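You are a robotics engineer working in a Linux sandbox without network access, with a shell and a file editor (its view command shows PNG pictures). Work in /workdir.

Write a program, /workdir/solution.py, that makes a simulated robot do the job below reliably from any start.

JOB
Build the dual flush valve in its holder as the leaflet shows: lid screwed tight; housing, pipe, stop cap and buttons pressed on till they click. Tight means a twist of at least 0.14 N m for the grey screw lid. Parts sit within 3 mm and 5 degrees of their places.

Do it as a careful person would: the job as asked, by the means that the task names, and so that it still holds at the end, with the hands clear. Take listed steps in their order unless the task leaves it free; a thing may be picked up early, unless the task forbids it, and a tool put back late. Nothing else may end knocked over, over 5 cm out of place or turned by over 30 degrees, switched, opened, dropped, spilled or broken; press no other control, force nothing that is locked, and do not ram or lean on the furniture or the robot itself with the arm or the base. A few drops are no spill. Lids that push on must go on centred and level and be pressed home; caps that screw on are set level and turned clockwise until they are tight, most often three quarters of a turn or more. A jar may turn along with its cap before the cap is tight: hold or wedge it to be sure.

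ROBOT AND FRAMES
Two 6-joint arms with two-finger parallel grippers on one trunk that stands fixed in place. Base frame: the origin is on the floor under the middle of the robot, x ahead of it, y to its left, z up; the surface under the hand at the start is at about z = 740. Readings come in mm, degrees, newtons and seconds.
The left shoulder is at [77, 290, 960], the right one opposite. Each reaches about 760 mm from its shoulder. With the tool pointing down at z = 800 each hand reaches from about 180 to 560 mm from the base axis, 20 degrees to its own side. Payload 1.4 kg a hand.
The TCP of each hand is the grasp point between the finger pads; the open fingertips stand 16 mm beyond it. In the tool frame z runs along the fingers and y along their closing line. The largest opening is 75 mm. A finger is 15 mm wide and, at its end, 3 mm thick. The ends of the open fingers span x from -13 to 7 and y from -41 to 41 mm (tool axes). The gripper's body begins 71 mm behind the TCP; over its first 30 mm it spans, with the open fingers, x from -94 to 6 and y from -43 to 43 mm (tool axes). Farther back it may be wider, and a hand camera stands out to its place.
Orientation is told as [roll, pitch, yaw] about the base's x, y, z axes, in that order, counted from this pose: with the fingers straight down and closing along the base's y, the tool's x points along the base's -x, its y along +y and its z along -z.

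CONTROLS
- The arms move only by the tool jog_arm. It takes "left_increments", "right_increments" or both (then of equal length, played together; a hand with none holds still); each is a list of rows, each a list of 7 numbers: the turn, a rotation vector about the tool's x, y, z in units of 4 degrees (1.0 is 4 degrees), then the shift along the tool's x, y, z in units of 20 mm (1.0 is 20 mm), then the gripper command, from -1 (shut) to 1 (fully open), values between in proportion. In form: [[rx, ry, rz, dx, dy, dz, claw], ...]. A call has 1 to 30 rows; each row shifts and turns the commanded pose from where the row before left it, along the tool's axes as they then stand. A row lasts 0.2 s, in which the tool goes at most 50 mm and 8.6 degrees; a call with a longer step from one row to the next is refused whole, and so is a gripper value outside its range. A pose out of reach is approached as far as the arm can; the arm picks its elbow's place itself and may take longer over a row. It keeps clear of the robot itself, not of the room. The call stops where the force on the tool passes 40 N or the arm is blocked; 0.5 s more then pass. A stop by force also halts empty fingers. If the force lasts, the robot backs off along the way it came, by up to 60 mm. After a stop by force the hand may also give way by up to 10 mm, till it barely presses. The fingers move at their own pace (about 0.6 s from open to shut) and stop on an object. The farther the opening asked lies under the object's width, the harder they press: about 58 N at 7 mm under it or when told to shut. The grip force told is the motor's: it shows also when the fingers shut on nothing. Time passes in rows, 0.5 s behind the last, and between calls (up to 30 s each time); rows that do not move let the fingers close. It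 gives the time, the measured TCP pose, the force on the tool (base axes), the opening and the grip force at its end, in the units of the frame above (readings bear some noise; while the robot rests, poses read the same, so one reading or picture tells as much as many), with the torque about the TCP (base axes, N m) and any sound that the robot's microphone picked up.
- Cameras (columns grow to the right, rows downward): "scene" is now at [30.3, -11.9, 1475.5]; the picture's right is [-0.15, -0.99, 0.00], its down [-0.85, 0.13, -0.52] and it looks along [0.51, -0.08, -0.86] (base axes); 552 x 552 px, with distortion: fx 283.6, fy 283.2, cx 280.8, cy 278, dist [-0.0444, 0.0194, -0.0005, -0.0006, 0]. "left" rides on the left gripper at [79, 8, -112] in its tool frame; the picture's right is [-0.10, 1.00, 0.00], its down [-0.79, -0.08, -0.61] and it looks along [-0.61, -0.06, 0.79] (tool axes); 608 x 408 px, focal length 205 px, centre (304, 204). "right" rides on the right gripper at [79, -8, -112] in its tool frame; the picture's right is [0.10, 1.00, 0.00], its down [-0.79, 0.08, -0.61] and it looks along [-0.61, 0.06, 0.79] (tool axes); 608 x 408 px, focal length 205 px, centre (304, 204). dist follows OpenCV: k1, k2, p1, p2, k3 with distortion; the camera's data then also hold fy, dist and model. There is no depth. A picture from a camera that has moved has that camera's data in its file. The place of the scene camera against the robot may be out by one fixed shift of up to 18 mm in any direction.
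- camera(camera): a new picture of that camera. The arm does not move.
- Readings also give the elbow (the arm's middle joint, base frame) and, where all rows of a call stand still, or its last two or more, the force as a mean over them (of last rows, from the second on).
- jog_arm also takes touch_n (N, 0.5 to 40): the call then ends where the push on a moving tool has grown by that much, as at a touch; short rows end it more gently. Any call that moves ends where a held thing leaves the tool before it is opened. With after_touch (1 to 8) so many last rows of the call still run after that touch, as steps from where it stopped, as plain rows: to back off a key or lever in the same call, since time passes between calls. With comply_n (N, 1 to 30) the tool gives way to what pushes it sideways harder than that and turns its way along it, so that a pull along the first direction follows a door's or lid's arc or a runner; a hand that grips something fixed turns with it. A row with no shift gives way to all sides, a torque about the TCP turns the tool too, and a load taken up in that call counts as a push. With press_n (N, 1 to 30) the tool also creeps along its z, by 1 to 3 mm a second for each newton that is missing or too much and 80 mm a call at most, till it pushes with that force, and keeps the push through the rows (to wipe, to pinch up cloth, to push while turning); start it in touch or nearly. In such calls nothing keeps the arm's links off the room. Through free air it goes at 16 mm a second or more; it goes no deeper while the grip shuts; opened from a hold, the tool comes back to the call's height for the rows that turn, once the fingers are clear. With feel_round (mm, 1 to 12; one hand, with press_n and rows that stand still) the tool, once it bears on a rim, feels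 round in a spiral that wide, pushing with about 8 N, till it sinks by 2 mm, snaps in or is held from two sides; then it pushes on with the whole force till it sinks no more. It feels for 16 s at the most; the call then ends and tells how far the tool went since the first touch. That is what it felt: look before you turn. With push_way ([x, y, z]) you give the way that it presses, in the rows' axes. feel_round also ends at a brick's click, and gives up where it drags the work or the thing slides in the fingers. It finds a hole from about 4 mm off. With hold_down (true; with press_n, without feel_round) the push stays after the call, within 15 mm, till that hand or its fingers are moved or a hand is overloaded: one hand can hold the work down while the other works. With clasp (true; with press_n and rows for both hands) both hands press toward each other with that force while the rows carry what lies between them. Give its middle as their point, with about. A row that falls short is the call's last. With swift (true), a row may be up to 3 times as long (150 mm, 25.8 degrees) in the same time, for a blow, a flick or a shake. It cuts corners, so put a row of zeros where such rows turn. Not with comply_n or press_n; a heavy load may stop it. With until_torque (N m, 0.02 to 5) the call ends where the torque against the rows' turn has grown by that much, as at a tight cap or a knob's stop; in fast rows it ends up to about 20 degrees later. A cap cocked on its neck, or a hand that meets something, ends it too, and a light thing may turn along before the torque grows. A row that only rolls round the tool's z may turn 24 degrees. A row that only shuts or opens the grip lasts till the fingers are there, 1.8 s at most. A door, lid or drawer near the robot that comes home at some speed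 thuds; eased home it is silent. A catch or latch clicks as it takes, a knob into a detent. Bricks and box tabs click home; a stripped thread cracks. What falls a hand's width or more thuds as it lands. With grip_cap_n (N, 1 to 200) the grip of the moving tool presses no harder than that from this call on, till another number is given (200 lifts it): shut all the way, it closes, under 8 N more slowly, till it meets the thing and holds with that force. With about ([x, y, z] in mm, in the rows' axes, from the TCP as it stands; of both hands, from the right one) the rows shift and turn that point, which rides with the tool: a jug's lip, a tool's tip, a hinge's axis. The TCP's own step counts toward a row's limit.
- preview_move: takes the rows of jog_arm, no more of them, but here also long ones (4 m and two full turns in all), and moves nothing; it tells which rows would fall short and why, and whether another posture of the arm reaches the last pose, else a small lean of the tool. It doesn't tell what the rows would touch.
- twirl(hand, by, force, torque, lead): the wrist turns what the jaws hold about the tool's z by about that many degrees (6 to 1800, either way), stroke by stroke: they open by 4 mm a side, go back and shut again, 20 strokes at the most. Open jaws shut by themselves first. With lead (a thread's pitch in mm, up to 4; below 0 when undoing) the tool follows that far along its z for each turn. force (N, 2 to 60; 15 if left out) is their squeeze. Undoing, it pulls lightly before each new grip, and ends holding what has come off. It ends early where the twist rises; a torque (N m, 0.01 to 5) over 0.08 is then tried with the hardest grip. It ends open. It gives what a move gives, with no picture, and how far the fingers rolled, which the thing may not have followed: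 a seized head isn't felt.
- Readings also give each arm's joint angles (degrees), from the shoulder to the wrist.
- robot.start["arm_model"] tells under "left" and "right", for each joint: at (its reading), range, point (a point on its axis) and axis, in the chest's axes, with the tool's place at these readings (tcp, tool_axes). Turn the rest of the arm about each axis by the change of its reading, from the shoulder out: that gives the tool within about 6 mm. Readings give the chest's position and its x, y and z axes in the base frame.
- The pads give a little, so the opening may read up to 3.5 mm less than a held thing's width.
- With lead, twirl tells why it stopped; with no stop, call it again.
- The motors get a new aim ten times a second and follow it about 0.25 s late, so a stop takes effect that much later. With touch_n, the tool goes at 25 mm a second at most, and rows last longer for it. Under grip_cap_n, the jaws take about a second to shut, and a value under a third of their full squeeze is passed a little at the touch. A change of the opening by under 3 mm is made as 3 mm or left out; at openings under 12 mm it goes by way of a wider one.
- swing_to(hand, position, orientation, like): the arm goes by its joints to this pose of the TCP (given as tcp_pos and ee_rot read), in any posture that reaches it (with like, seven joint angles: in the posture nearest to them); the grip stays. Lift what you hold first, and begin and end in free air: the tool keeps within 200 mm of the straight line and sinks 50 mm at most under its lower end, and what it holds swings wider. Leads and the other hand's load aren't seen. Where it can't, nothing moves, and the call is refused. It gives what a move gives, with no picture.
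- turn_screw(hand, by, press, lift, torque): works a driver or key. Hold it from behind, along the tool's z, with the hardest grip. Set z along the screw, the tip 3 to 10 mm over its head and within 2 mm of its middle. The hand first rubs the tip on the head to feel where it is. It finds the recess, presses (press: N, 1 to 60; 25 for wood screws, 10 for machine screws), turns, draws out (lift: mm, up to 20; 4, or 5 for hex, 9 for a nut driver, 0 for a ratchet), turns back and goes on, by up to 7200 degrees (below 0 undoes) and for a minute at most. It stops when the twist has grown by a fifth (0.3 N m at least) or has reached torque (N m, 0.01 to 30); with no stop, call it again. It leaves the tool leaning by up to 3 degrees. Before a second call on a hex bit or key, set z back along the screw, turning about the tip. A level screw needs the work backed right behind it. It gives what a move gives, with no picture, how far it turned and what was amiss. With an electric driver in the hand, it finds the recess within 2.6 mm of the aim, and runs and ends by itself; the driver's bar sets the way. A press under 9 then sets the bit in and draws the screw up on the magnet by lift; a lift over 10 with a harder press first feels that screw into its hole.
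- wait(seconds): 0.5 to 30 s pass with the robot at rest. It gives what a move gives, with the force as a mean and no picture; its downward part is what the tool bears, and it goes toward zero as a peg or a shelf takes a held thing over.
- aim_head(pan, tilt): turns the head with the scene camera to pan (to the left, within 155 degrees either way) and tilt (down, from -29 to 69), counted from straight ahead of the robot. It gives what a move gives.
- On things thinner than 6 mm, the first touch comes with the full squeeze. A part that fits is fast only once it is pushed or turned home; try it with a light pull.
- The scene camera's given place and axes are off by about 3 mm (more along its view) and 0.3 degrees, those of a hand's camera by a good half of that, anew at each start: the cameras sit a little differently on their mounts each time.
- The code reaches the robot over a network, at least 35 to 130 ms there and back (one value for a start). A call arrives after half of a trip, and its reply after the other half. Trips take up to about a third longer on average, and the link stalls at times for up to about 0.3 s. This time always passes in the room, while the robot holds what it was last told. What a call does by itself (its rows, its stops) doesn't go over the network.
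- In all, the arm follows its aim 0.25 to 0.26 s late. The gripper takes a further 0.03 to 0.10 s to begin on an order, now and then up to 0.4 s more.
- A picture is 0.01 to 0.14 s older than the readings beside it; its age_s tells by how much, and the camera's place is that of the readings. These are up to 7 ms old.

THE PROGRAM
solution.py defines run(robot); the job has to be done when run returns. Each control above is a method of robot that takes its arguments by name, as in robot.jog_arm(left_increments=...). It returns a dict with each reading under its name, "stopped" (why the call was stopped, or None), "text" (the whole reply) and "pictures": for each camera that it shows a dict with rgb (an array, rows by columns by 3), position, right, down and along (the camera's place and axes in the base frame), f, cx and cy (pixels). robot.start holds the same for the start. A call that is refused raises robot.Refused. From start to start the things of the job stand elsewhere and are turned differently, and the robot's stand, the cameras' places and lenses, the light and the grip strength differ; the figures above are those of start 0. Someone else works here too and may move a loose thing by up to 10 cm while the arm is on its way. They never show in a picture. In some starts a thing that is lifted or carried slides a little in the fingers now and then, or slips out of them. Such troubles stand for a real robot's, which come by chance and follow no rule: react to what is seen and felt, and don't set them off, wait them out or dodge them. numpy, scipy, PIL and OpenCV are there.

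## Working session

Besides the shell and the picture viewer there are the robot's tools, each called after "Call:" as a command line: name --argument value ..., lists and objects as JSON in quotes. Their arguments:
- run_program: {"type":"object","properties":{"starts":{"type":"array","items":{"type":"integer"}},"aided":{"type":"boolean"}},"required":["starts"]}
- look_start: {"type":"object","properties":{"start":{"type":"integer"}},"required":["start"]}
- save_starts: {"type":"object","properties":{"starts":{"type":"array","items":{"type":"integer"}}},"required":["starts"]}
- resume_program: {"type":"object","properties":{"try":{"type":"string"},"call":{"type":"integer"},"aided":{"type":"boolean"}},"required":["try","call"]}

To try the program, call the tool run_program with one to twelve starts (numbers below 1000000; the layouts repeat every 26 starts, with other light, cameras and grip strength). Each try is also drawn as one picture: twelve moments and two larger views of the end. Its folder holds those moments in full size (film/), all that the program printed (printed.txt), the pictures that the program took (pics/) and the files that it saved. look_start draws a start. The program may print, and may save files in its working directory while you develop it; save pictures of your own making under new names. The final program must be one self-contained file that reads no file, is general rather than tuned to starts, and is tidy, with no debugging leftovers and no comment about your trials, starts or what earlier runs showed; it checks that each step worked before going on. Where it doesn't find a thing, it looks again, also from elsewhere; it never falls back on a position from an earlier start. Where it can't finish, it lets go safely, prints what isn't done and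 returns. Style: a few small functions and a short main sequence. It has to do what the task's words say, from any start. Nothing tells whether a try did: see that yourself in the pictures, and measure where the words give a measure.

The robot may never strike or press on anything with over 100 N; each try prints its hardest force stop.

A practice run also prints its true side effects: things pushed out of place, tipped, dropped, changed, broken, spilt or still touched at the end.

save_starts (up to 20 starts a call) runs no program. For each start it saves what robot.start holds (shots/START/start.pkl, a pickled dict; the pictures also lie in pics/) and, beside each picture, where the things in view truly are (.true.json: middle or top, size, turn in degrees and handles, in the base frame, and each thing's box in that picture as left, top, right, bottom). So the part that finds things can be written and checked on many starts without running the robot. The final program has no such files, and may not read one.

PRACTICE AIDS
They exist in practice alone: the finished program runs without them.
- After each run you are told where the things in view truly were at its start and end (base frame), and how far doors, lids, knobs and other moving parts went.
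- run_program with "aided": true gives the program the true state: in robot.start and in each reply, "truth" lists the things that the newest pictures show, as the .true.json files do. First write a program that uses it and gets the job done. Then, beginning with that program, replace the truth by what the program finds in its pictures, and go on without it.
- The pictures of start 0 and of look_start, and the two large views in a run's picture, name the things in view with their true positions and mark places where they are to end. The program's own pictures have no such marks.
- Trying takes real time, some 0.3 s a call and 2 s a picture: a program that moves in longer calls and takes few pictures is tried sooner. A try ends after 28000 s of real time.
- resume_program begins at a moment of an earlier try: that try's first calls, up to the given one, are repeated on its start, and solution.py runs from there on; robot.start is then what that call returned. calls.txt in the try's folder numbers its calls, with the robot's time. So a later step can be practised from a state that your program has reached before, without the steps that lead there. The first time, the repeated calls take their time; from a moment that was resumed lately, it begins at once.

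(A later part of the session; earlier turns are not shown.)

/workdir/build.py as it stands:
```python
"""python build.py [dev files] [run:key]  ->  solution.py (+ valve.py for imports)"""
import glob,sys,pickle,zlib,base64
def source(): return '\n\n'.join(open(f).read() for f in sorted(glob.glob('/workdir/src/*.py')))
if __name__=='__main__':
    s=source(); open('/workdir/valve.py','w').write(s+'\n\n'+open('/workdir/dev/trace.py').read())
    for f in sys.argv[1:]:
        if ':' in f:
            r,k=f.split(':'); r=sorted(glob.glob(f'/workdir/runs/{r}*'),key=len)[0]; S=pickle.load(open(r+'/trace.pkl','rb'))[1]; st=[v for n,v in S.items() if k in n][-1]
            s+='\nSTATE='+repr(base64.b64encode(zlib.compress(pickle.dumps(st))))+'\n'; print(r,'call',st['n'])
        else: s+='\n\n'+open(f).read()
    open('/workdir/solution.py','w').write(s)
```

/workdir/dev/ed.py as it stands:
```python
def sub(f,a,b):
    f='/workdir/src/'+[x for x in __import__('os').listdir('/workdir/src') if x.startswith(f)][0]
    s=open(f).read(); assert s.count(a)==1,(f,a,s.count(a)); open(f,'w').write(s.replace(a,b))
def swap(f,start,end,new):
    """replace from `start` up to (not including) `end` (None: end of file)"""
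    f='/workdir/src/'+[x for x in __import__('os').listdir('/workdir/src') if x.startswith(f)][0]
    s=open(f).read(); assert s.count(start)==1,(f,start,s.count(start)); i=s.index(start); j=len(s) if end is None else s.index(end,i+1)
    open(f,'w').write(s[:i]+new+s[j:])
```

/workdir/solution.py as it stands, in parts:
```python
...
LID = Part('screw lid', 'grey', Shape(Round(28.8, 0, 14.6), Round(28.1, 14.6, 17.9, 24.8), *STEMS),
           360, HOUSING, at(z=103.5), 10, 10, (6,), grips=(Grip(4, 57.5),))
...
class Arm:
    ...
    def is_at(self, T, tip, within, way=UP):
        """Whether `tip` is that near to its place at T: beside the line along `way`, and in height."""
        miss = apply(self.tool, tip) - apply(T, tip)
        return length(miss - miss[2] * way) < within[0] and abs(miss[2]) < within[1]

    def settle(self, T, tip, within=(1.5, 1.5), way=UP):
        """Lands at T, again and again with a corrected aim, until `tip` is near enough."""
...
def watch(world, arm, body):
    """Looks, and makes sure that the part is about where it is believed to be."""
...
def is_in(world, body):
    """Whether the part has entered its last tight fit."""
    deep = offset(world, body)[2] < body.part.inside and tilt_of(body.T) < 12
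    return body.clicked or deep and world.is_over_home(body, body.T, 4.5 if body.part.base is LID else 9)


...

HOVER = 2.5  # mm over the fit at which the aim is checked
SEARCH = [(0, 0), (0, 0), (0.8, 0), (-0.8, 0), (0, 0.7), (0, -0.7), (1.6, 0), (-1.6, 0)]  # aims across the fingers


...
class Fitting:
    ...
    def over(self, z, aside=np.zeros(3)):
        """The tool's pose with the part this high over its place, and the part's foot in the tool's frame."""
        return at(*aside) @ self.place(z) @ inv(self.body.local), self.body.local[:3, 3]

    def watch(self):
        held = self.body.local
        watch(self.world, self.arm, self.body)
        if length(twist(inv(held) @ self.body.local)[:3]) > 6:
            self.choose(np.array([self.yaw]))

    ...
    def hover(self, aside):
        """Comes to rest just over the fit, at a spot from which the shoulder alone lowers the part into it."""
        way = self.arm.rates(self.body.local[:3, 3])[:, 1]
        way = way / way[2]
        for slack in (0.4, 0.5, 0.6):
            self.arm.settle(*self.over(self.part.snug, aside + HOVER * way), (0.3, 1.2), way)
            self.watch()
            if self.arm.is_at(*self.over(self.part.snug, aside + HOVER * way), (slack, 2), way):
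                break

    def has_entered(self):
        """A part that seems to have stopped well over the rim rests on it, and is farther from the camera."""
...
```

View /workdir/v/a.png

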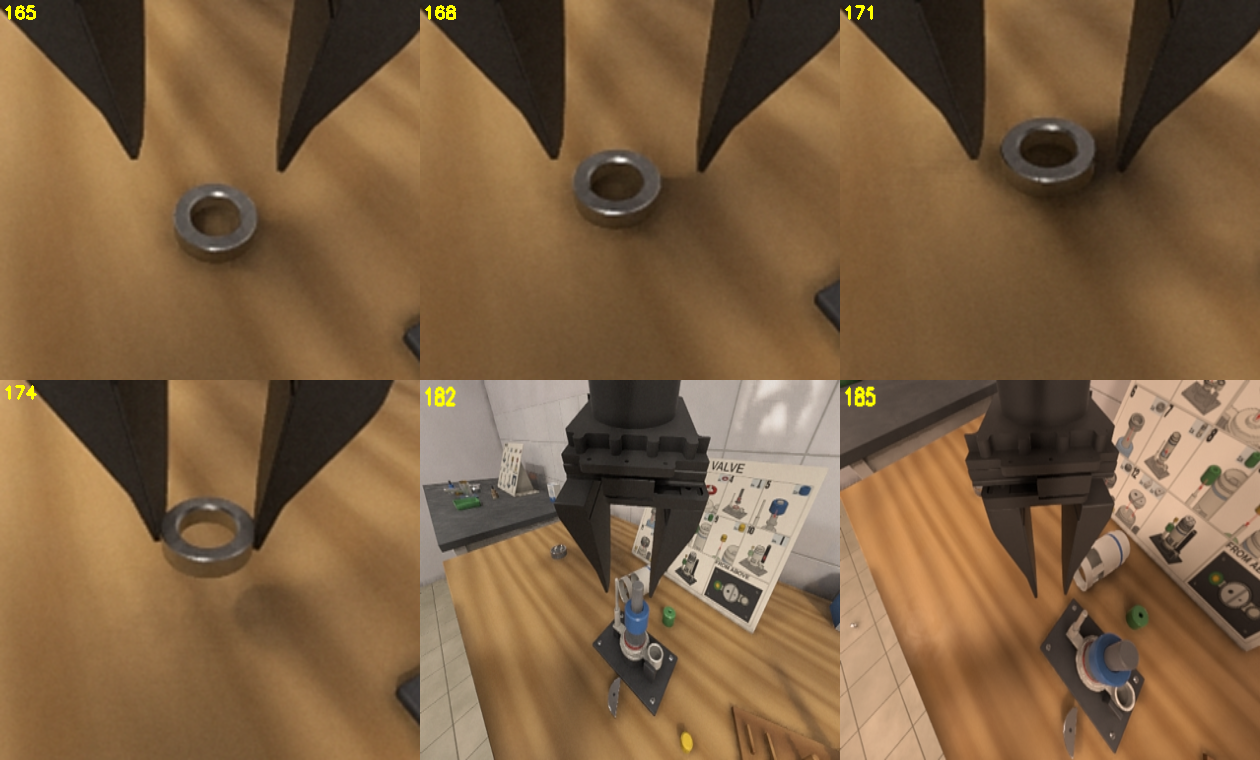

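```bash
cd /workdir; cat src/h_paths.py
```

```text
# ---------------------------------------------------------------- room to move

ROUND_ABOUT = [((0, 0), 0), ((-50, 60), 60), ((-50, -60), -60), ((70, 0), 0)]  # shifts and turns of views on a spot


def bench(world):
    """The holder's pose, turned so that its y points away from the robot."""
    T = world.bodies[HOLDER].T
    return T @ at(yaw=180 * (T[0, 1] < 0))


def leaflet_cloud(world):
    """A slope behind the holder that covers the leaning leaflet, except where the table is seen to be bare."""
    x, z = np.meshgrid(np.arange(-290.0, 320, 12), np.arange(0.0, 280, 12))
    cloud = apply(bench(world), stack(x, 175 + 0.55 * z, z).reshape(-1, 3))
    unknown = np.all([world.bare < 0.5] + [length(GRID - body.centre) > body.shape.reach + 25
                                           for body in world.known()], axis=0)
    covered = cv2.dilate(cv2.erode(np.float32(unknown), np.ones((13, 13))), np.ones((17, 17)))
    return cloud[sample(1 - covered, (cloud - GRID[0, 0])[:, 1::-1] / 5) < 0.5]


class Room:
    """Everything that a moving arm has to keep clear of."""

    def __init__(self, world, *but):
        clouds = [apply(body.T, body.shape.cloud) for body in world.known() if body not in but and not body.arm]
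        clouds += [apply(body.lost_at, body.shape.cloud) for body in world.bodies.values()
                   if not body.known and body.lost_at is not None]
        if world.bodies[HOLDER].known:
            clouds.append(leaflet_cloud(world))
        self.points = np.vstack(clouds + [world.peg_board, np.zeros((1, 3))])
        self.tree = cKDTree(self.points)

    def nearest(self, points):
        return self.tree.query(points, distance_upper_bound=100)[0].clip(0, 100)

    def for_hand(self, arm, tools, gap):
        """How far the hand is from the nearest thing on the table, for each pose."""
        corners = apply(tools, hand_corners(gap))
        low, high = corners.min(1) - 25, corners.max(1) + 25
        points = self.points[((self.points > low.min(0)) & (self.points < high.max(0))).all(1)]
        which, point = np.nonzero(((points > low[:, None]) & (points < high[:, None])).all(2))
        local = np.einsum('ni,nij->nj', points[point] - tools[which, :3, 3], tools[which, :3, :3])
        clear = np.full(len(tools), 25.0)
        np.minimum.at(clear, which, hand_distance(local, gap, arm.side))
        return clear

    def for_arm(self, arm, q):
        """The same for the forearm and the wrist, and between the hand and the robot's trunk."""
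        _, _, elbow, wrist, knuckle, _, tool = joint_frames(q)
        line = np.linspace(elbow[:, :3, 3], wrist[:, :3, 3], 5, axis=1)
        spots = apply(arm.foot.local, np.concatenate([line, apply(knuckle, np.array([(0.0, 0, 0), (65, 0, 0)]))], 1))
        trunk = TRUNK.distance(apply(arm.nominal @ tool, hand_corners(WIDEST)))
        return np.minimum(self.nearest(spots).min(1) - 45, trunk.min(1))

    def clearance(self, arm, q):
        """Least room about the arm and its load, for each set of joint angles."""
        tools, gap = arm.tool_at(q), max(arm.gap, arm.opening)
        clear = [self.for_hand(arm, tools, gap), self.for_arm(arm, q), hand_height(tools, gap)]
        if arm.load:
            points = apply(tools @ arm.load.local, arm.load.shape.cloud[:100])
            clear += [self.nearest(points).min(1) - 3, points[..., 2].min(1) - TABLE]
        return np.min(clear, axis=0)


def hand_height(tools, gap):
    return apply(tools, hand_corners(gap))[..., 2].min(-1) - TABLE


def raised(q):
    """The same posture lifted by ever more, from the shoulder alone or drawn in as well."""
    lifts = [(0, 0), (7, 0), (15, 0), (25, 0), (38, 0), (14, 9), (29, 18), (48, 30), (15, 16), (30, 30)]
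    return [(q + [0, -shoulder, elbow, 0, 0, 0]).clip(LOWEST, HIGHEST) for shoulder, elbow in lifts]


def route(world, arm, goal):
    """Joint angles on a way to the goal that keeps clear of everything, lifting no more than is needed."""
    room, start = Room(world), arm.q
    ends = arm.tool_at(np.array([start, goal]))[:, :3, 3]
    allowed = room.clearance(arm, np.array([start, goal])) - 2

    def shortfall(a, b):
        q = joint_line(a, b, 20)
        away = length(arm.tool_at(q)[:, None, :3, 3] - ends)
        return max(0, (np.minimum(24, (allowed + 0.25 * away).min(1)) - room.clearance(arm, q)).max())

    ups = [(shortfall(start, q), i, q) for i, q in enumerate(raised(start))]
    downs = [(shortfall(goal, q), i, q) for i, q in enumerate(raised(goal))]
    best = (np.inf, None)
    for up, down in sorted(((u, d) for u in ups for d in downs),
                           key=lambda ud: abs(ud[0][2] - start).sum() + abs(ud[1][2] - goal).sum()):
        if max(up[0], down[0]) < best[0]:
            best = min(best, (max(up[0], down[0], shortfall(up[2], down[2])), [start, up[2], down[2], goal]),
                       key=lambda item: item[0])
    if best[0] > 17:
        raise Trouble('there is no clear way for the arm')
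    legs = [joint_line(a, b, 32) for a, b in zip(best[1], best[1][1:]) if np.any(a != b)]
    return np.vstack([np.vstack([leg, leg[-1]]) for leg in legs] or [goal])


def park(world, arm):
    """Folds the arm away to its own side."""
    folded = np.array([50 * arm.side, -5, 98, 72, 0, 0])
    if np.abs(arm.q - folded).max() > 6:
        arm.follow(route(world, arm, folded), rest=0)


def travel(world, arm, q):
    for other in world.arms:
        if other is not arm:
            park(world, other)
    arm.follow(route(world, arm, q), rest=2)


def view(world, target, distance, turn):
    """Brings a hand camera to where it sees the target, as steeply as may be. Returns that arm, or None."""
    grids = np.meshgrid(np.arange(-90, 91, 15), np.arange(-10, 51, 5), (1, 1.2, 1.4), (-0.25, 0.05))
    offset, tilt, far, aside = (grid.ravel() for grid in grids)
    cost = np.abs(tilt + 8) + 70 * far + 0.3 * np.abs(offset - turn) + 50 * aside
    back = distance * far[:, None] * unit(stack(aside, 0, 1))
    room, choices = Room(world), []
    for arm in world.arms:
        tools = at(*target, TABLE, heading(target - arm.foot.local[:2, 3]) + offset) @ pitched(180 - tilt)
        q = arm.joints_for(tools @ pose(shift=-arm.mount.local[:3, 3] - back))
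        choices += [(cost[i] + 0.1 * abs(q[i, 0]), arm, q[i]) for i in np.flatnonzero(leeway(q) > 4)]
    for _, arm, q in sorted(choices, key=lambda choice: choice[0]):
        if room.clearance(arm, q[None])[0] > 24:
            with suppress(Trouble):
                travel(world, arm, q)
                return arm
            break
    return None


def look_at(world, target, turn=0):
    """Searches about a spot on the table for all parts that are not yet surely found."""
    arm = view(world, target, 285, turn)
    if arm:
        world.look(arm, [body for body in world.bodies.values() if body.score < 0.9 and not body.mounted])


def find_holder(world):
    holder = world.bodies[HOLDER]
    for arm in world.arms:
        world.look(arm, [holder])
    for turn in (0, 50, -50):
        for y in (0, -200, 200, -100, 100, -300, 300):
            arm = holder.score < (FOUND if turn else 0.8) and view(world, np.array([440.0, y]), 300, turn)
            if arm:
                world.look(arm, [holder])
    if not holder.known:
        raise Trouble('the holder was not found')


def bench_spots(world, across):
    return apply(bench(world), np.array([(x, y, 0.0) for x in across for y in (-130, 70)]))[:, :2]


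def locate(world, *bodies):
    """Looks for parts until all are known: about where they were lost, then all over the table from other sides."""
    lost = [body.lost_at[:2, 3] for body in bodies if body.lost_at is not None]
    views = [(spot + shift, turn) for spot in lost for shift, turn in ROUND_ABOUT]
    views += [(spot, turn) for turn in (45, -45) for spot in bench_spots(world, (0, 200, 400, -200, -400))]
    for spot, turn in views:
        if not all(body.known for body in bodies):
            look_at(world, spot, turn)
    return all(body.known for body in bodies)


def survey(world):
    """Finds the holder, the parts and the peg board that two of them lie on."""
    find_holder(world)
    for spot in bench_spots(world, (290, 100, -100, -290)):
        look_at(world, spot)
    locate(world, *world.bodies.values())
    world.bodies[HOLDER].mounted = True
    washer, pipe = world.bodies[WASHER], world.bodies[PIPE]
    if washer.known and pipe.known:
        world.peg_board = apply(at(*washer.centre[:2], TABLE, heading(pipe.centre - washer.centre)), PEG_BOARD.cloud)
```

```bash
cd /workdir; PYTHONPATH=dev python - <<'E'
from ed import *
sub('j','''HOVER = 2.5  # mm over the fit at which the aim is checked
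''','''HOVER = 2.5      # mm over the fit at which the aim is checked
LID_HOVER = 7.0  # the thread catches the lid at a touch, and then the whole valve would come up with it
''')
sub('j','''        way = way / way[2]
        for slack in (0.4, 0.5, 0.6):
            self.arm.settle(*self.over(self.part.snug, aside + HOVER * way), (0.3, 1.2), way)
            self.watch()
            if self.arm.is_at(*self.over(self.part.snug, aside + HOVER * way), (slack, 2), way):
                break
''','''        way = way / way[2]
        aside = aside + (LID_HOVER if self.part is LID else HOVER) * way
        for slack in (0.4, 0.5, 0.6):
            self.arm.settle(*self.over(self.part.snug, aside), (0.3, 1.2), way)
            self.watch()
            if is_in(self.world, self.body) or self.arm.is_at(*self.over(self.part.snug, aside), (slack, 2), way):
                break
''')
E
python build.py; diff /tmp/solution_057.py solution.py; cat dev/ends.py dev/inner.py; python dev/ends.py 057
```

```text
1761c1761,1762
< HOVER = 2.5  # mm over the fit at which the aim is checked
---
> HOVER = 2.5      # mm over the fit at which the aim is checked
> LID_HOVER = 7.0  # the thread catches the lid at a touch, and then the whole valve would come up with it
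1843a1845
>         aside = aside + (LID_HOVER if self.part is LID else HOVER) * way
1845c1847
<             self.arm.settle(*self.over(self.part.snug, aside + HOVER * way), (0.3, 1.2), way)
---
>             self.arm.settle(*self.over(self.part.snug, aside), (0.3, 1.2), way)
1847c1849
<             if self.arm.is_at(*self.over(self.part.snug, aside + HOVER * way), (slack, 2), way):
---
>             if is_in(self.world, self.body) or self.arm.is_at(*self.over(self.part.snug, aside), (slack, 2), way):
# last close-up of each try, and the one after the ring weight went on
import sys,glob,cv2,numpy as np,os
ims=[]
for d in sorted(glob.glob(f'/workdir/runs/{sys.argv[1]}_*')):
    fs=[f for f in sorted(glob.glob(d+'/pics/*.png'),key=lambda f:int(os.path.basename(f).split('_')[0])) if 'scene' not in f]
    im=cv2.imread(fs[-1])[0:300,154:454][::-1,::-1].copy(); im=cv2.resize(im,None,fx=1.25,fy=1.25,interpolation=cv2.INTER_CUBIC); cv2.putText(im,d.split('start')[1],(3,18),0,.6,(0,255,255),2); ims.append(im)
while len(ims)%4: ims.append(ims[0]*0)
cv2.imwrite('/workdir/v/a.png',np.vstack([np.hstack(ims[i:i+4]) for i in range(0,len(ims),4)]))
# the last near picture in which the blue float stands free on the tube
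import sys,glob,cv2,numpy as np,os
ims=[]
for d in sorted(glob.glob(f'/workdir/runs/{sys.argv[1]}_*')):
    fs=[f for f in sorted(glob.glob(d+'/pics/*.png'),key=lambda f:int(os.path.basename(f).split('_')[0])) if 'scene' not in f]
    def blue(f):
        im=cv2.imread(f)[0:230,240:370].astype(float)+4; m=np.uint8((np.log(im[...,0]/im[...,2])>.45)&(np.log(im[...,0]/im[...,1])>.2))
        return cv2.erode(m,np.ones((11,31))).sum()
    c=np.array([blue(f) for f in fs[:int(.62*len(fs))]]); k=np.flatnonzero(c>60); k=k[k<k[0]+45]
    f=fs[k[-1]]; im=cv2.imread(f)[0:300,154:454][::-1,::-1].copy(); im=cv2.resize(im,None,fx=1.25,fy=1.25,interpolation=cv2.INTER_CUBIC); cv2.putText(im,d.split('start')[1]+' '+os.path.basename(f),(3,18),0,.6,(0,255,255),2); ims.append(im)
while len(ims)%4: ims.append(ims[0]*0)
cv2.imwrite('/workdir/v/a.png',np.vstack([np.hstack(ims[i:i+4]) for i in range(0,len(ims),4)]))
```

View /workdir/v/a.png

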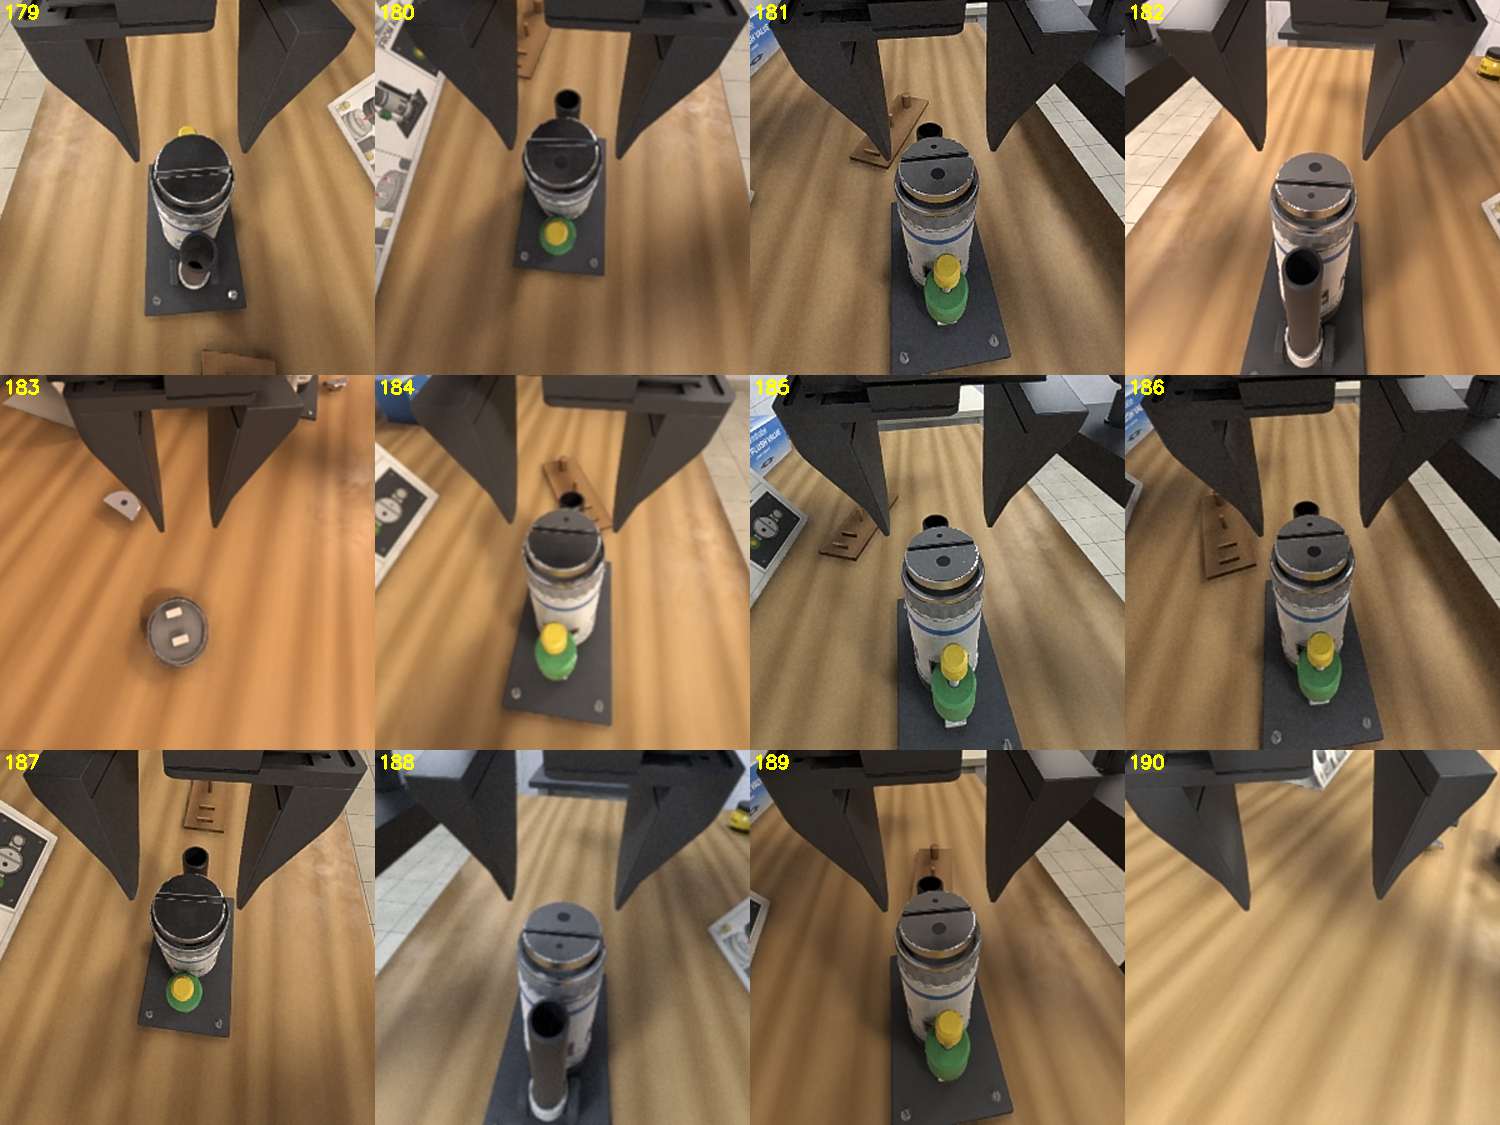

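```bash
cd /workdir; python dev/inner.py 057; rm -rf /tmp/src_058; cp -r src /tmp/src_058; cp solution.py /tmp/solution_058.py; awk 'length>120' solution.py | wc -l
```

```text
0
```

View /workdir/v/a.png

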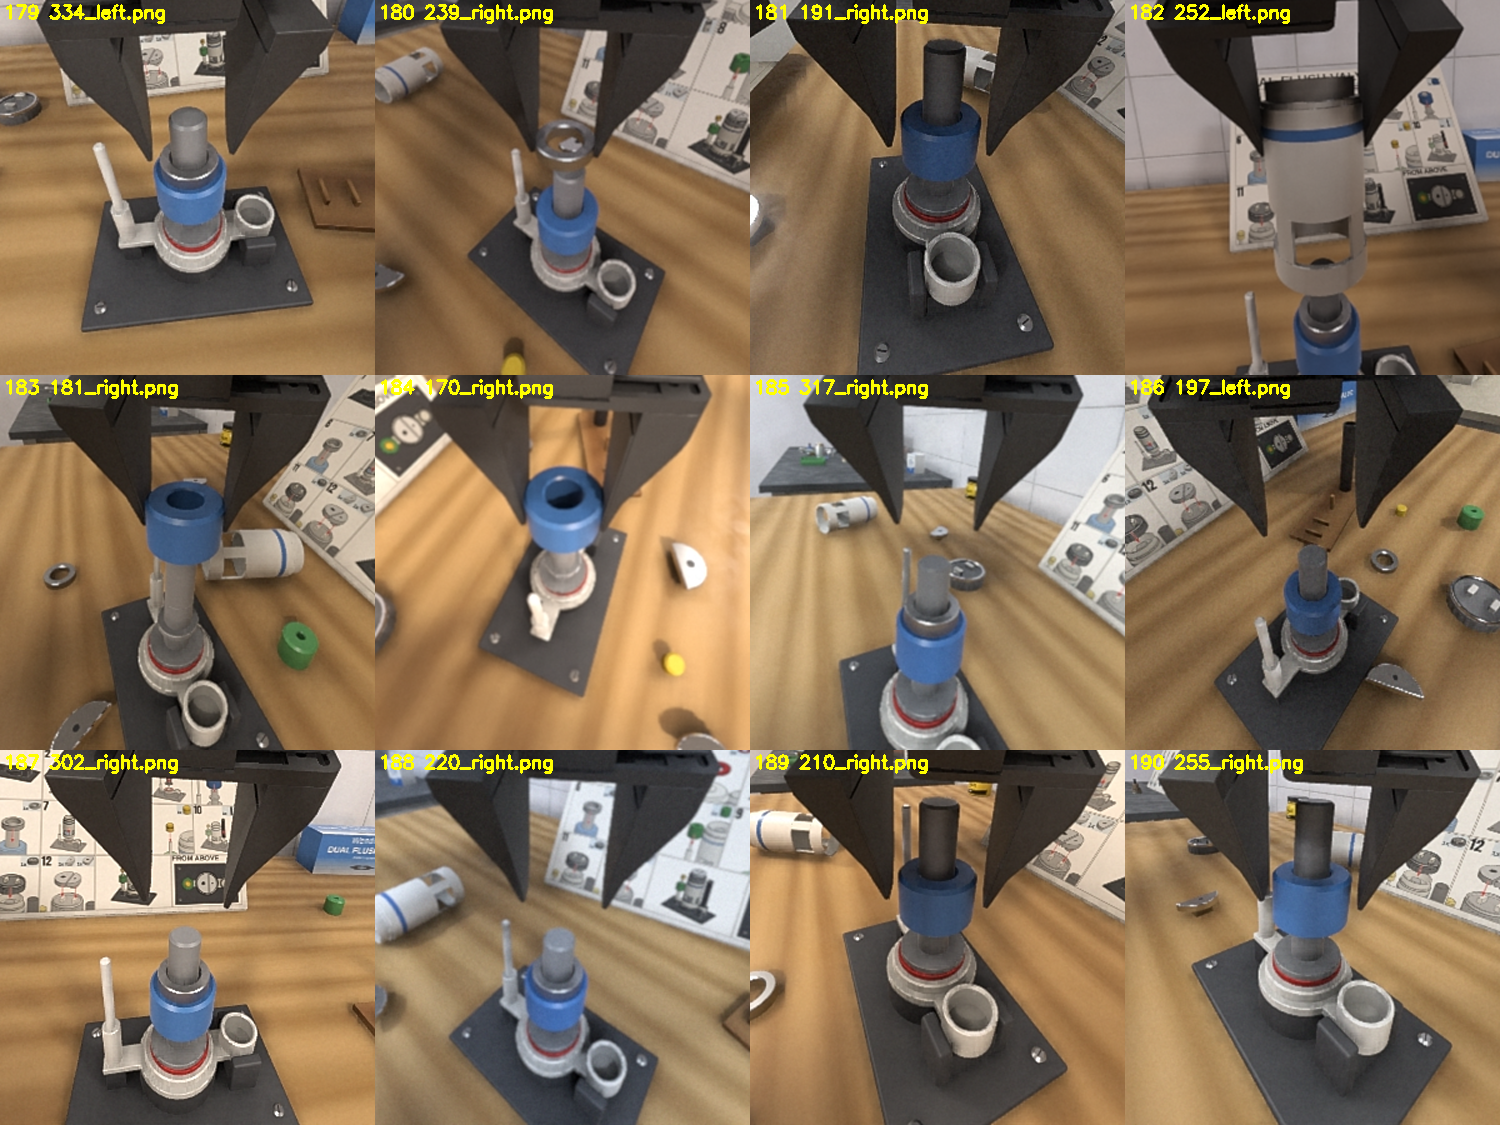

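Call:
run_program --starts '[191,192,193,194,195,196,197,198,199,200,201,202]'

```text
start 191: the program ran to its end; ended at 1432 s after 655 calls; force stops 0; side effects: none; picture: runs/058_start191/film.png
truly, at the start (base frame, mm): valve seat middle [470.0, 61.0, 798.0], turned 96.0 degrees; red seal washer middle [475.0, -246.0, 758.0], turned -103.0 degrees; grey lift tube middle [558.0, -291.0, 788.0], turned 32.0 degrees; blue float middle [319.0, -143.0, 755.0], turned 156.0 degrees; steel ring weight middle [372.0, 59.0, 744.0], turned 80.0 degrees; green float middle [346.0, -294.0, 754.0], turned 113.0 degrees; white valve housing middle [349.0, 182.0, 768.0], turned -138.0 degrees; black overflow pipe middle [449.0, -356.0, 808.0], turned -103.0 degrees; yellow stop cap middle [300.0, -405.0, 747.0], turned -31.0 degrees; grey screw lid middle [554.0, -147.0, 751.0], turned 87.0 degrees; large flush button middle [558.0, 71.0, 748.0], turned -77.0 degrees; small flush button middle [463.0, 318.0, 748.0], turned 57.0 degrees; peg board middle [462.0, -303.0, 757.0], turned -103.0 degrees
truly, at the end (base frame, mm): valve seat middle [447.0, -103.0, 806.0], turned -89.0 degrees; green float middle [447.0, -53.0, 820.0], turned -150.0 degrees; white valve housing middle [447.0, -100.0, 828.0], turned 91.0 degrees; black overflow pipe middle [448.0, -147.0, 831.0], turned -27.0 degrees; yellow stop cap middle [446.0, -52.0, 862.0], turned 43.0 degrees; grey screw lid middle [447.0, -100.0, 886.0], turned -88.0 degrees; large flush button middle [447.0, -90.0, 898.0], turned -89.0 degrees; small flush button middle [447.0, -116.0, 898.0], turned -87.0 degrees; peg board middle [460.0, -303.0, 757.0], turned -104.0 degrees
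The valve is built.

start 192: the program ran to its end; ended at 1821 s after 797 calls; force stops 0; side effects: none; picture: runs/058_start192/film.png
truly, at the start (base frame, mm): valve seat middle [619.0, 201.0, 798.0], turned -142.0 degrees; red seal washer middle [607.0, -99.0, 758.0], turned -62.0 degrees; grey lift tube middle [478.0, -229.0, 788.0], turned 58.0 degrees; blue float middle [370.0, -15.0, 755.0], turned -88.0 degrees; steel ring weight middle [360.0, 124.0, 744.0], turned 177.0 degrees; green float middle [370.0, -325.0, 754.0], turned -79.0 degrees; white valve housing middle [359.0, 287.0, 768.0], turned -179.0 degrees; black overflow pipe middle [659.0, -199.0, 808.0], turned -62.0 degrees; yellow stop cap middle [374.0, 59.0, 747.0], turned 140.0 degrees; grey screw lid middle [642.0, 49.0, 751.0], turned 60.0 degrees; large flush button middle [512.0, 174.0, 748.0], turned -150.0 degrees; small flush button middle [507.0, 390.0, 748.0], turned -3.0 degrees
truly, at the end (base frame, mm): valve seat middle [497.0, -3.0, 806.0], turned -91.0 degrees; red seal washer middle [497.0, -1.0, 780.0], turned -30.0 degrees; grey lift tube middle [497.0, -1.0, 830.0], turned 71.0 degrees; green float middle [499.0, 48.0, 820.0], turned -117.0 degrees; white valve housing middle [497.0, 0.0, 828.0], turned -91.0 degrees; black overflow pipe middle [496.0, -47.0, 831.0], turned 10.0 degrees; yellow stop cap middle [498.0, 48.0, 862.0], turned 21.0 degrees; grey screw lid middle [497.0, 0.0, 886.0], turned -89.0 degrees; large flush button middle [497.0, 10.0, 898.0], turned -88.0 degrees; small flush button middle [498.0, -16.0, 898.0], turned -88.0 degrees
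Trying again: the seal washer does not sit right.
Trying again: the fingers missed the seal washer.
Trying again: the seal washer has settled by itself.
Trying again: stopped in row 15 (right hand): the arm was blocked; the commanded pose is now the measured one.
Trying again: the stop cap is not where it was.
The valve is built.

start 193: the program ran to its end; ended at 1319 s after 622 calls; force stops 0; side effects: none; picture: runs/058_start193/film.png
truly, at the start (base frame, mm): valve seat middle [592.0, -54.0, 798.0], turned 171.0 degrees; red seal washer middle [475.0, -210.0, 758.0], turned -94.0 degrees; grey lift tube middle [635.0, 27.0, 788.0], turned -83.0 degrees; blue float middle [240.0, -243.0, 755.0], turned -36.0 degrees; steel ring weight middle [378.0, -91.0, 744.0], turned -147.0 degrees; green float middle [359.0, -443.0, 754.0], turned -151.0 degrees; white valve housing middle [547.0, 122.0, 768.0], turned 8.0 degrees; black overflow pipe middle [467.0, -323.0, 808.0], turned -94.0 degrees; yellow stop cap middle [374.0, -217.0, 747.0], turned 23.0 degrees; grey screw lid middle [286.0, -37.0, 751.0], turned 73.0 degrees; large flush button middle [423.0, 76.0, 748.0], turned -63.0 degrees; small flush button middle [604.0, 246.0, 748.0], turned 155.0 degrees; peg board middle [471.0, -268.0, 757.0], turned -94.0 degrees
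truly, at the end (base frame, mm): valve seat middle [447.0, -53.0, 806.0], turned -90.0 degrees; grey lift tube middle [447.0, -50.0, 830.0], turned -84.0 degrees; green float middle [448.0, -2.0, 820.0], turned -62.0 degrees; white valve housing middle [447.0, -50.0, 828.0], turned 179.0 degrees; black overflow pipe middle [447.0, -97.0, 831.0], turned -21.0 degrees; yellow stop cap middle [448.0, -2.0, 862.0], turned 36.0 degrees; grey screw lid middle [447.0, -50.0, 886.0], turned -89.0 degrees; large flush button middle [447.0, -40.0, 898.0], turned -89.0 degrees; small flush button middle [448.0, -65.0, 898.0], turned -88.0 degrees; peg board middle [470.0, -268.0, 757.0], turned -94.0 degrees
The valve is built.

start 194: the program ran to its end; ended at 1774 s after 772 calls; force stops 0; side effects: none; picture: runs/058_start194/film.png
truly, at the start (base frame, mm): valve seat middle [363.0, -202.0, 798.0], turned -171.0 degrees; red seal washer middle [557.0, -309.0, 758.0], turned -100.0 degrees; grey lift tube middle [689.0, -275.0, 788.0], turned -4.0 degrees; blue float middle [639.0, -123.0, 755.0], turned -57.0 degrees; steel ring weight middle [419.0, -470.0, 744.0], turned -54.0 degrees; green float middle [400.0, -277.0, 754.0], turned -123.0 degrees; white valve housing middle [580.0, 64.0, 768.0], turned 8.0 degrees; black overflow pipe middle [537.0, -420.0, 808.0], turned -100.0 degrees; yellow stop cap middle [312.0, -319.0, 747.0], turned -62.0 degrees; grey screw lid middle [383.0, -86.0, 751.0], turned 128.0 degrees; large flush button middle [401.0, 62.0, 748.0], turned 133.0 degrees; small flush button middle [344.0, 82.0, 748.0], turned -165.0 degrees; peg board middle [547.0, -366.0, 757.0], turned -100.0 degrees
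truly, at the end (base frame, mm): valve seat middle [497.0, -154.0, 806.0], turned -91.0 degrees; red seal washer middle [497.0, -151.0, 780.0], turned -56.0 degrees; grey lift tube middle [497.0, -150.0, 830.0], turned -19.0 degrees; blue float middle [497.0, -150.0, 825.0], turned -44.0 degrees; steel ring weight middle [497.0, -150.0, 845.0], turned -25.0 degrees; green float middle [498.0, -103.0, 820.0], turned -34.0 degrees; white valve housing middle [497.0, -151.0, 828.0], turned 180.0 degrees; black overflow pipe middle [496.0, -198.0, 831.0], turned -25.0 degrees; yellow stop cap middle [497.0, -103.0, 862.0], turned 121.0 degrees; grey screw lid middle [497.0, -151.0, 886.0], turned -90.0 degrees; large flush button middle [497.0, -140.0, 898.0], turned -90.0 degrees; small flush button middle [497.0, -166.0, 898.0], turned -89.0 degrees
The valve is built.

start 195: the program ran to its end; ended at 1702 s after 770 calls; force stops 0; side effects: none; picture: runs/058_start195/film.png
truly, at the start (base frame, mm): valve seat middle [601.0, 120.0, 798.0], turned -120.0 degrees; red seal washer middle [506.0, -226.0, 758.0], turned -87.0 degrees; grey lift tube middle [622.0, -73.0, 755.0], turned -96.0 degrees; blue float middle [408.0, -249.0, 755.0], turned 176.0 degrees; steel ring weight middle [650.0, -261.0, 744.0], turned 164.0 degrees; green float middle [319.0, 2.0, 754.0], turned 84.0 degrees; white valve housing middle [396.0, 187.0, 768.0], turned -110.0 degrees; black overflow pipe middle [513.0, -339.0, 808.0], turned -87.0 degrees; yellow stop cap middle [600.0, -407.0, 747.0], turned 177.0 degrees; grey screw lid middle [406.0, 59.0, 751.0], turned 6.0 degrees; large flush button middle [503.0, 323.0, 748.0], turned 140.0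 degrees; small flush button middle [481.0, 177.0, 748.0], turned 47.0 degrees; peg board middle [510.0, -284.0, 757.0], turned -87.0 degrees
truly, at the end (base frame, mm): valve seat middle [497.0, -53.0, 806.0], turned -91.0 degrees; red seal washer middle [498.0, -50.0, 780.0], turned -115.0 degrees; grey lift tube middle [498.0, -50.0, 830.0], turned -119.0 degrees; green float middle [498.0, -2.0, 820.0], turned 88.0 degrees; white valve housing middle [497.0, -50.0, 828.0], turned 89.0 degrees; black overflow pipe middle [497.0, -97.0, 831.0], turned -13.0 degrees; yellow stop cap middle [498.0, -2.0, 862.0], turned -108.0 degrees; grey screw lid middle [497.0, -50.0, 886.0], turned -91.0 degrees; large flush button middle [498.0, -40.0, 898.0], turned -91.0 degrees; small flush button middle [497.0, -66.0, 898.0], turned -91.0 degrees
Trying again: the blue float is not where it was.
Trying again: the arm cannot get there.
Trying again: the arm cannot get there.
The valve is built.

start 196: the program ran to its end; ended at 1287 s after 603 calls; force stops 0; side effects: none; picture: runs/058_start196/film.png
truly, at the start (base frame, mm): valve seat middle [255.0, 99.0, 798.0], turned -125.0 degrees; red seal washer middle [528.0, -269.0, 758.0], turned -94.0 degrees; grey lift tube middle [323.0, -380.0, 788.0], turned -78.0 degrees; blue float middle [581.0, -187.0, 755.0], turned -141.0 degrees; steel ring weight middle [411.0, -283.0, 744.0], turned -141.0 degrees; green float middle [343.0, -49.0, 754.0], turned 57.0 degrees; white valve housing middle [507.0, 81.0, 768.0], turned 179.0 degrees; black overflow pipe middle [521.0, -382.0, 808.0], turned -94.0 degrees; yellow stop cap middle [651.0, -228.0, 747.0], turned -174.0 degrees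; grey screw lid middle [384.0, 39.0, 751.0], turned 104.0 degrees; large flush button middle [591.0, -33.0, 748.0], turned -92.0 degrees; small flush button middle [515.0, -63.0, 748.0], turned 22.0 degrees; peg board middle [524.0, -327.0, 757.0], turned -94.0 degrees
truly, at the end (base frame, mm): valve seat middle [447.0, -104.0, 806.0], turned -89.0 degrees; red seal washer middle [446.0, -101.0, 780.0], turned -81.0 degrees; grey lift tube middle [447.0, -101.0, 830.0], turned -10.0 degrees; blue float middle [447.0, -100.0, 825.0], turned -91.0 degrees; steel ring weight middle [447.0, -100.0, 845.0], turned -156.0 degrees; green float middle [446.0, -53.0, 820.0], turned 52.0 degrees; white valve housing middle [447.0, -101.0, 828.0], turned 91.0 degrees; black overflow pipe middle [448.0, -148.0, 831.0], turned -17.0 degrees; yellow stop cap middle [446.0, -53.0, 862.0], turned -173.0 degrees; grey screw lid middle [447.0, -101.0, 886.0], turned -89.0 degrees; large flush button middle [447.0, -90.0, 898.0], turned -87.0 degrees; small flush button middle [447.0, -116.0, 898.0], turned -90.0 degrees; peg board middle [523.0, -327.0, 757.0], turned -94.0 degrees
The valve is built.

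start 197: the program ran to its end; ended at 1331 s after 627 calls; force stops 0; side effects: none; picture: runs/058_start197/film.png
truly, at the start (base frame, mm): valve seat middle [559.0, -239.0, 798.0], turned 24.0 degrees; red seal washer middle [364.0, -303.0, 758.0], turned -135.0 degrees; grey lift tube middle [326.0, -491.0, 788.0], turned 52.0 degrees; blue float middle [429.0, -355.0, 755.0], turned 131.0 degrees; steel ring weight middle [312.0, -36.0, 744.0], turned -104.0 degrees; green float middle [242.0, -121.0, 754.0], turned -58.0 degrees; white valve housing middle [476.0, 41.0, 768.0], turned 136.0 degrees; black overflow pipe middle [284.0, -383.0, 808.0], turned -135.0 degrees; yellow stop cap middle [316.0, -216.0, 747.0], turned 53.0 degrees; grey screw lid middle [673.0, 219.0, 751.0], turned -104.0 degrees; large flush button middle [722.0, -110.0, 748.0], turned 100.0 degrees; small flush button middle [544.0, -89.0, 748.0], turned -33.0 degrees; peg board middle [323.0, -344.0, 757.0], turned -135.0 degrees; valve leaflet middle [659.0, -397.0, 873.0], turned -135.0 degrees
truly, at the end (base frame, mm): valve seat middle [420.0, -141.0, 806.0], turned -136.0 degrees; red seal washer middle [423.0, -139.0, 780.0], turned -11.0 degrees; grey lift tube middle [422.0, -139.0, 830.0], turned 82.0 degrees; green float middle [457.0, -105.0, 820.0], turned -15.0 degrees; white valve housing middle [422.0, -139.0, 828.0], turned -136.0 degrees; black overflow pipe middle [389.0, -172.0, 831.0], turned -105.0 degrees; yellow stop cap middle [457.0, -106.0, 862.0], turned 115.0 degrees; grey screw lid middle [422.0, -139.0, 886.0], turned -135.0 degrees; large flush button middle [430.0, -132.0, 898.0], turned -134.0 degrees; small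 flush button middle [412.0, -150.0, 898.0], turned -133.0 degrees; peg board middle [324.0, -345.0, 757.0], turned -135.0 degrees; valve carton middle [355.0, -779.0, 790.0], turned -141.0 degrees
Trying again: the arm cannot get there.
The valve is built.

start 198: the program ran to its end; ended at 1426 s after 652 calls; force stops 0; side effects: none; picture: runs/058_start198/film.png
truly, at the start (base frame, mm): valve seat middle [610.0, 36.0, 798.0], turned 115.0 degrees; red seal washer middle [594.0, -190.0, 758.0], turned -115.0 degrees; grey lift tube middle [386.0, -276.0, 788.0], turned 93.0 degrees; blue float middle [400.0, -100.0, 755.0], turned 1.0 degrees; steel ring weight middle [338.0, -415.0, 744.0], turned -169.0 degrees; green float middle [638.0, -424.0, 754.0], turned -26.0 degrees; white valve housing middle [446.0, 129.0, 768.0], turned -31.0 degrees; black overflow pipe middle [545.0, -292.0, 808.0], turned -115.0 degrees; yellow stop cap middle [405.0, -412.0, 747.0], turned -29.0 degrees; grey screw lid middle [313.0, -81.0, 751.0], turned 4.0 degrees; large flush button middle [705.0, 242.0, 748.0], turned 119.0 degrees; small flush button middle [420.0, 15.0, 748.0], turned -140.0 degrees; peg board middle [569.0, -242.0, 757.0], turned -115.0 degrees
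truly, at the end (base frame, mm): valve seat middle [497.0, -103.0, 806.0], turned -90.0 degrees; grey lift tube middle [497.0, -100.0, 830.0], turned 62.0 degrees; blue float middle [498.0, -99.0, 825.0], turned -177.0 degrees; green float middle [496.0, -52.0, 820.0], turned 64.0 degrees; white valve housing middle [497.0, -100.0, 828.0], turned -179.0 degrees; black overflow pipe middle [497.0, -147.0, 831.0], turned -39.0 degrees; yellow stop cap middle [496.0, -52.0, 862.0], turned 46.0 degrees; grey screw lid middle [497.0, -100.0, 886.0], turned -88.0 degrees; large flush button middle [496.0, -89.0, 898.0], turned -88.0 degrees; small flush button middle [497.0, -115.0, 898.0], turned -86.0 degrees
The valve is built.

start 199: the program ran to its end; ended at 1452 s after 651 calls; force stops 0; side effects: none; picture: runs/058_start199/film.png
truly, at the start (base frame, mm): valve seat middle [302.0, 1.0, 798.0], turned -55.0 degrees; red seal washer middle [492.0, -244.0, 758.0], turned -159.0 degrees; grey lift tube middle [516.0, 56.0, 755.0], turned -46.0 degrees; blue float middle [389.0, 74.0, 755.0], turned -109.0 degrees; steel ring weight middle [256.0, -229.0, 744.0], turned -64.0 degrees; green float middle [197.0, -424.0, 754.0], turned -113.0 degrees; white valve housing middle [661.0, -31.0, 768.0], turned -133.0 degrees; black overflow pipe middle [387.0, -286.0, 808.0], turned -159.0 degrees; yellow stop cap middle [180.0, -243.0, 747.0], turned -160.0 degrees; grey screw lid middle [459.0, 221.0, 751.0], turned 135.0 degrees; large flush button middle [541.0, -93.0, 748.0], turned -163.0 degrees; small flush button middle [564.0, 210.0, 748.0], turned -124.0 degrees; valve carton middle [355.0, -708.0, 790.0], turned -141.0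 degrees; peg board middle [438.0, -266.0, 757.0], turned -159.0 degrees
truly, at the end (base frame, mm): valve seat middle [420.0, -71.0, 806.0], turned -136.0 degrees; red seal washer middle [423.0, -69.0, 780.0], turned -173.0 degrees; grey lift tube middle [422.0, -69.0, 830.0], turned -168.0 degrees; green float middle [457.0, -36.0, 820.0], turned -43.0 degrees; white valve housing middle [422.0, -69.0, 828.0], turned 135.0 degrees; black overflow pipe middle [388.0, -101.0, 831.0], turned -132.0 degrees; yellow stop cap middle [457.0, -35.0, 862.0], turned -26.0 degrees; grey screw lid middle [422.0, -69.0, 886.0], turned -136.0 degrees; large flush button middle [430.0, -61.0, 898.0], turned -133.0 degrees; small flush button middle [411.0, -79.0, 898.0], turned -135.0 degrees; valve carton middle [355.0, -708.0, 790.0], turned -141.0 degrees; peg board middle [439.0, -265.0, 757.0], turned -159.0 degrees
The valve is built.

start 200: the program ran to its end; ended at 995 s after 357 calls; force stops 0; side effects: none; picture: runs/058_start200/film.png
truly, at the start (base frame, mm): valve seat middle [370.0, 153.0, 798.0], turned 173.0 degrees; red seal washer middle [614.0, -148.0, 758.0], turned -98.0 degrees; grey lift tube middle [288.0, -336.0, 788.0], turned 134.0 degrees; blue float middle [308.0, -160.0, 755.0], turned 130.0 degrees; steel ring weight middle [481.0, -183.0, 744.0], turned 124.0 degrees; green float middle [446.0, -261.0, 754.0], turned 6.0 degrees; white valve housing middle [307.0, 338.0, 768.0], turned -121.0 degrees; black overflow pipe middle [597.0, -260.0, 808.0], turned -98.0 degrees; yellow stop cap middle [315.0, -99.0, 747.0], turned 61.0 degrees; grey screw lid middle [618.0, -5.0, 751.0], turned 41.0 degrees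; large flush button middle [273.0, 7.0, 748.0], turned -169.0 degrees; small flush button middle [530.0, 279.0, 748.0], turned 129.0 degrees
truly, at the end (base frame, mm): valve seat middle [452.0, -51.0, 810.0], turned -92.0 degrees; red seal washer middle [450.0, -49.0, 784.0], turned -6.0 degrees; grey lift tube middle [455.0, -47.0, 834.0], turned 59.0 degrees; blue float middle [455.0, -48.0, 829.0], turned 59.0 degrees; steel ring weight middle [457.0, -47.0, 848.0], turned 114.0 degrees; green float middle [437.0, -262.0, 754.0], turned -3.0 degrees; white valve housing middle [246.0, -525.0, 769.0], turned -137.0 degrees; black overflow pipe middle [604.0, -262.0, 808.0], turned -97.0 degrees; yellow stop cap middle [315.0, -99.0, 747.0], turned 61.0 degrees; grey screw lid middle [618.0, -5.0, 751.0], turned 41.0 degrees; large flush button middle [273.0, 7.0, 748.0], turned -169.0 degrees; small flush button middle [530.0, 279.0, 748.0], turned 129.0 degrees
Trying again: the housing lies differently.
Trying again: the housing lies differently.
Trying again: the housing is not where it was.
Stopped: the housing was not found.
Not done: housing, green float, stop cap, overflow pipe, screw lid, small button, large button

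start 201: the program ran to its end; ended at 1201 s after 584 calls; force stops 0; side effects: none; picture: runs/058_start201/film.png
truly, at the start (base frame, mm): valve seat middle [348.0, 214.0, 798.0], turned 172.0 degrees; red seal washer middle [511.0, -325.0, 758.0], turned -76.0 degrees; grey lift tube middle [285.0, -360.0, 788.0], turned 148.0 degrees; blue float middle [480.0, -222.0, 755.0], turned 36.0 degrees; steel ring weight middle [373.0, -472.0, 744.0], turned 141.0 degrees; green float middle [432.0, -367.0, 754.0], turned 136.0 degrees; white valve housing middle [509.0, 54.0, 768.0], turned 151.0 degrees; black overflow pipe middle [538.0, -435.0, 808.0], turned -76.0 degrees; yellow stop cap middle [575.0, -233.0, 747.0], turned 145.0 degrees; grey screw lid middle [544.0, -139.0, 751.0], turned 4.0 degrees; large flush button middle [243.0, 163.0, 748.0], turned 71.0 degrees; small flush button middle [307.0, 56.0, 748.0], turned -11.0 degrees; peg board middle [525.0, -381.0, 757.0], turned -76.0 degrees
truly, at the end (base frame, mm): valve seat middle [397.0, -153.0, 806.0], turned -90.0 degrees; red seal washer middle [397.0, -150.0, 780.0], turned 133.0 degrees; grey lift tube middle [397.0, -150.0, 830.0], turned -154.0 degrees; blue float middle [397.0, -151.0, 825.0], turned -10.0 degrees; steel ring weight middle [397.0, -151.0, 845.0], turned 124.0 degrees; green float middle [398.0, -102.0, 820.0], turned -44.0 degrees; white valve housing middle [397.0, -150.0, 828.0], turned -91.0 degrees; black overflow pipe middle [397.0, -197.0, 831.0], turned 14.0 degrees; yellow stop cap middle [398.0, -102.0, 862.0], turned 130.0 degrees; grey screw lid middle [397.0, -150.0, 886.0], turned -92.0 degrees; large flush button middle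 [398.0, -139.0, 898.0], turned -92.0 degrees; small flush button middle [397.0, -165.0, 898.0], turned -91.0 degrees; peg board middle [524.0, -382.0, 757.0], turned -77.0 degrees
The valve is built.

start 202: the program ran to its end; ended at 1402 s after 681 calls; force stops 0; side effects: none; picture: runs/058_start202/film.png
truly, at the start (base frame, mm): valve seat middle [493.0, 145.0, 798.0], turned -20.0 degrees; red seal washer middle [450.0, -215.0, 758.0], turned -92.0 degrees; grey lift tube middle [618.0, -285.0, 788.0], turned -45.0 degrees; blue float middle [352.0, -175.0, 755.0], turned 12.0 degrees; steel ring weight middle [288.0, -216.0, 744.0], turned 110.0 degrees; green float middle [552.0, -86.0, 754.0], turned 126.0 degrees; white valve housing middle [360.0, 235.0, 768.0], turned -95.0 degrees; black overflow pipe middle [445.0, -328.0, 808.0], turned -92.0 degrees; yellow stop cap middle [345.0, -71.0, 747.0], turned 124.0 degrees; grey screw lid middle [591.0, 37.0, 751.0], turned -104.0 degrees; large flush button middle [291.0, -28.0, 748.0], turned 70.0 degrees; small flush button middle [287.0, 30.0, 748.0], turned 96.0 degrees; peg board middle [447.0, -273.0, 757.0], turned -92.0 degrees
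truly, at the end (base frame, mm): valve seat middle [447.0, -53.0, 806.0], turned -90.0 degrees; grey lift tube middle [447.0, -50.0, 830.0], turned -15.0 degrees; green float middle [447.0, -2.0, 820.0], turned 112.0 degrees; white valve housing middle [447.0, -50.0, 828.0], turned 90.0 degrees; black overflow pipe middle [447.0, -97.0, 831.0], turned -17.0 degrees; yellow stop cap middle [447.0, -2.0, 862.0], turned 124.0 degrees; grey screw lid middle [447.0, -50.0, 886.0], turned -90.0 degrees; large flush button middle [447.0, -40.0, 898.0], turned -90.0 degrees; small flush button middle [447.0, -65.0, 898.0], turned -90.0 degrees; peg board middle [447.0, -273.0, 757.0], turned -93.0 degrees
Trying again: the ring weight does not sit right.
Trying again: the ring weight has settled by itself.
The valve is built.
```

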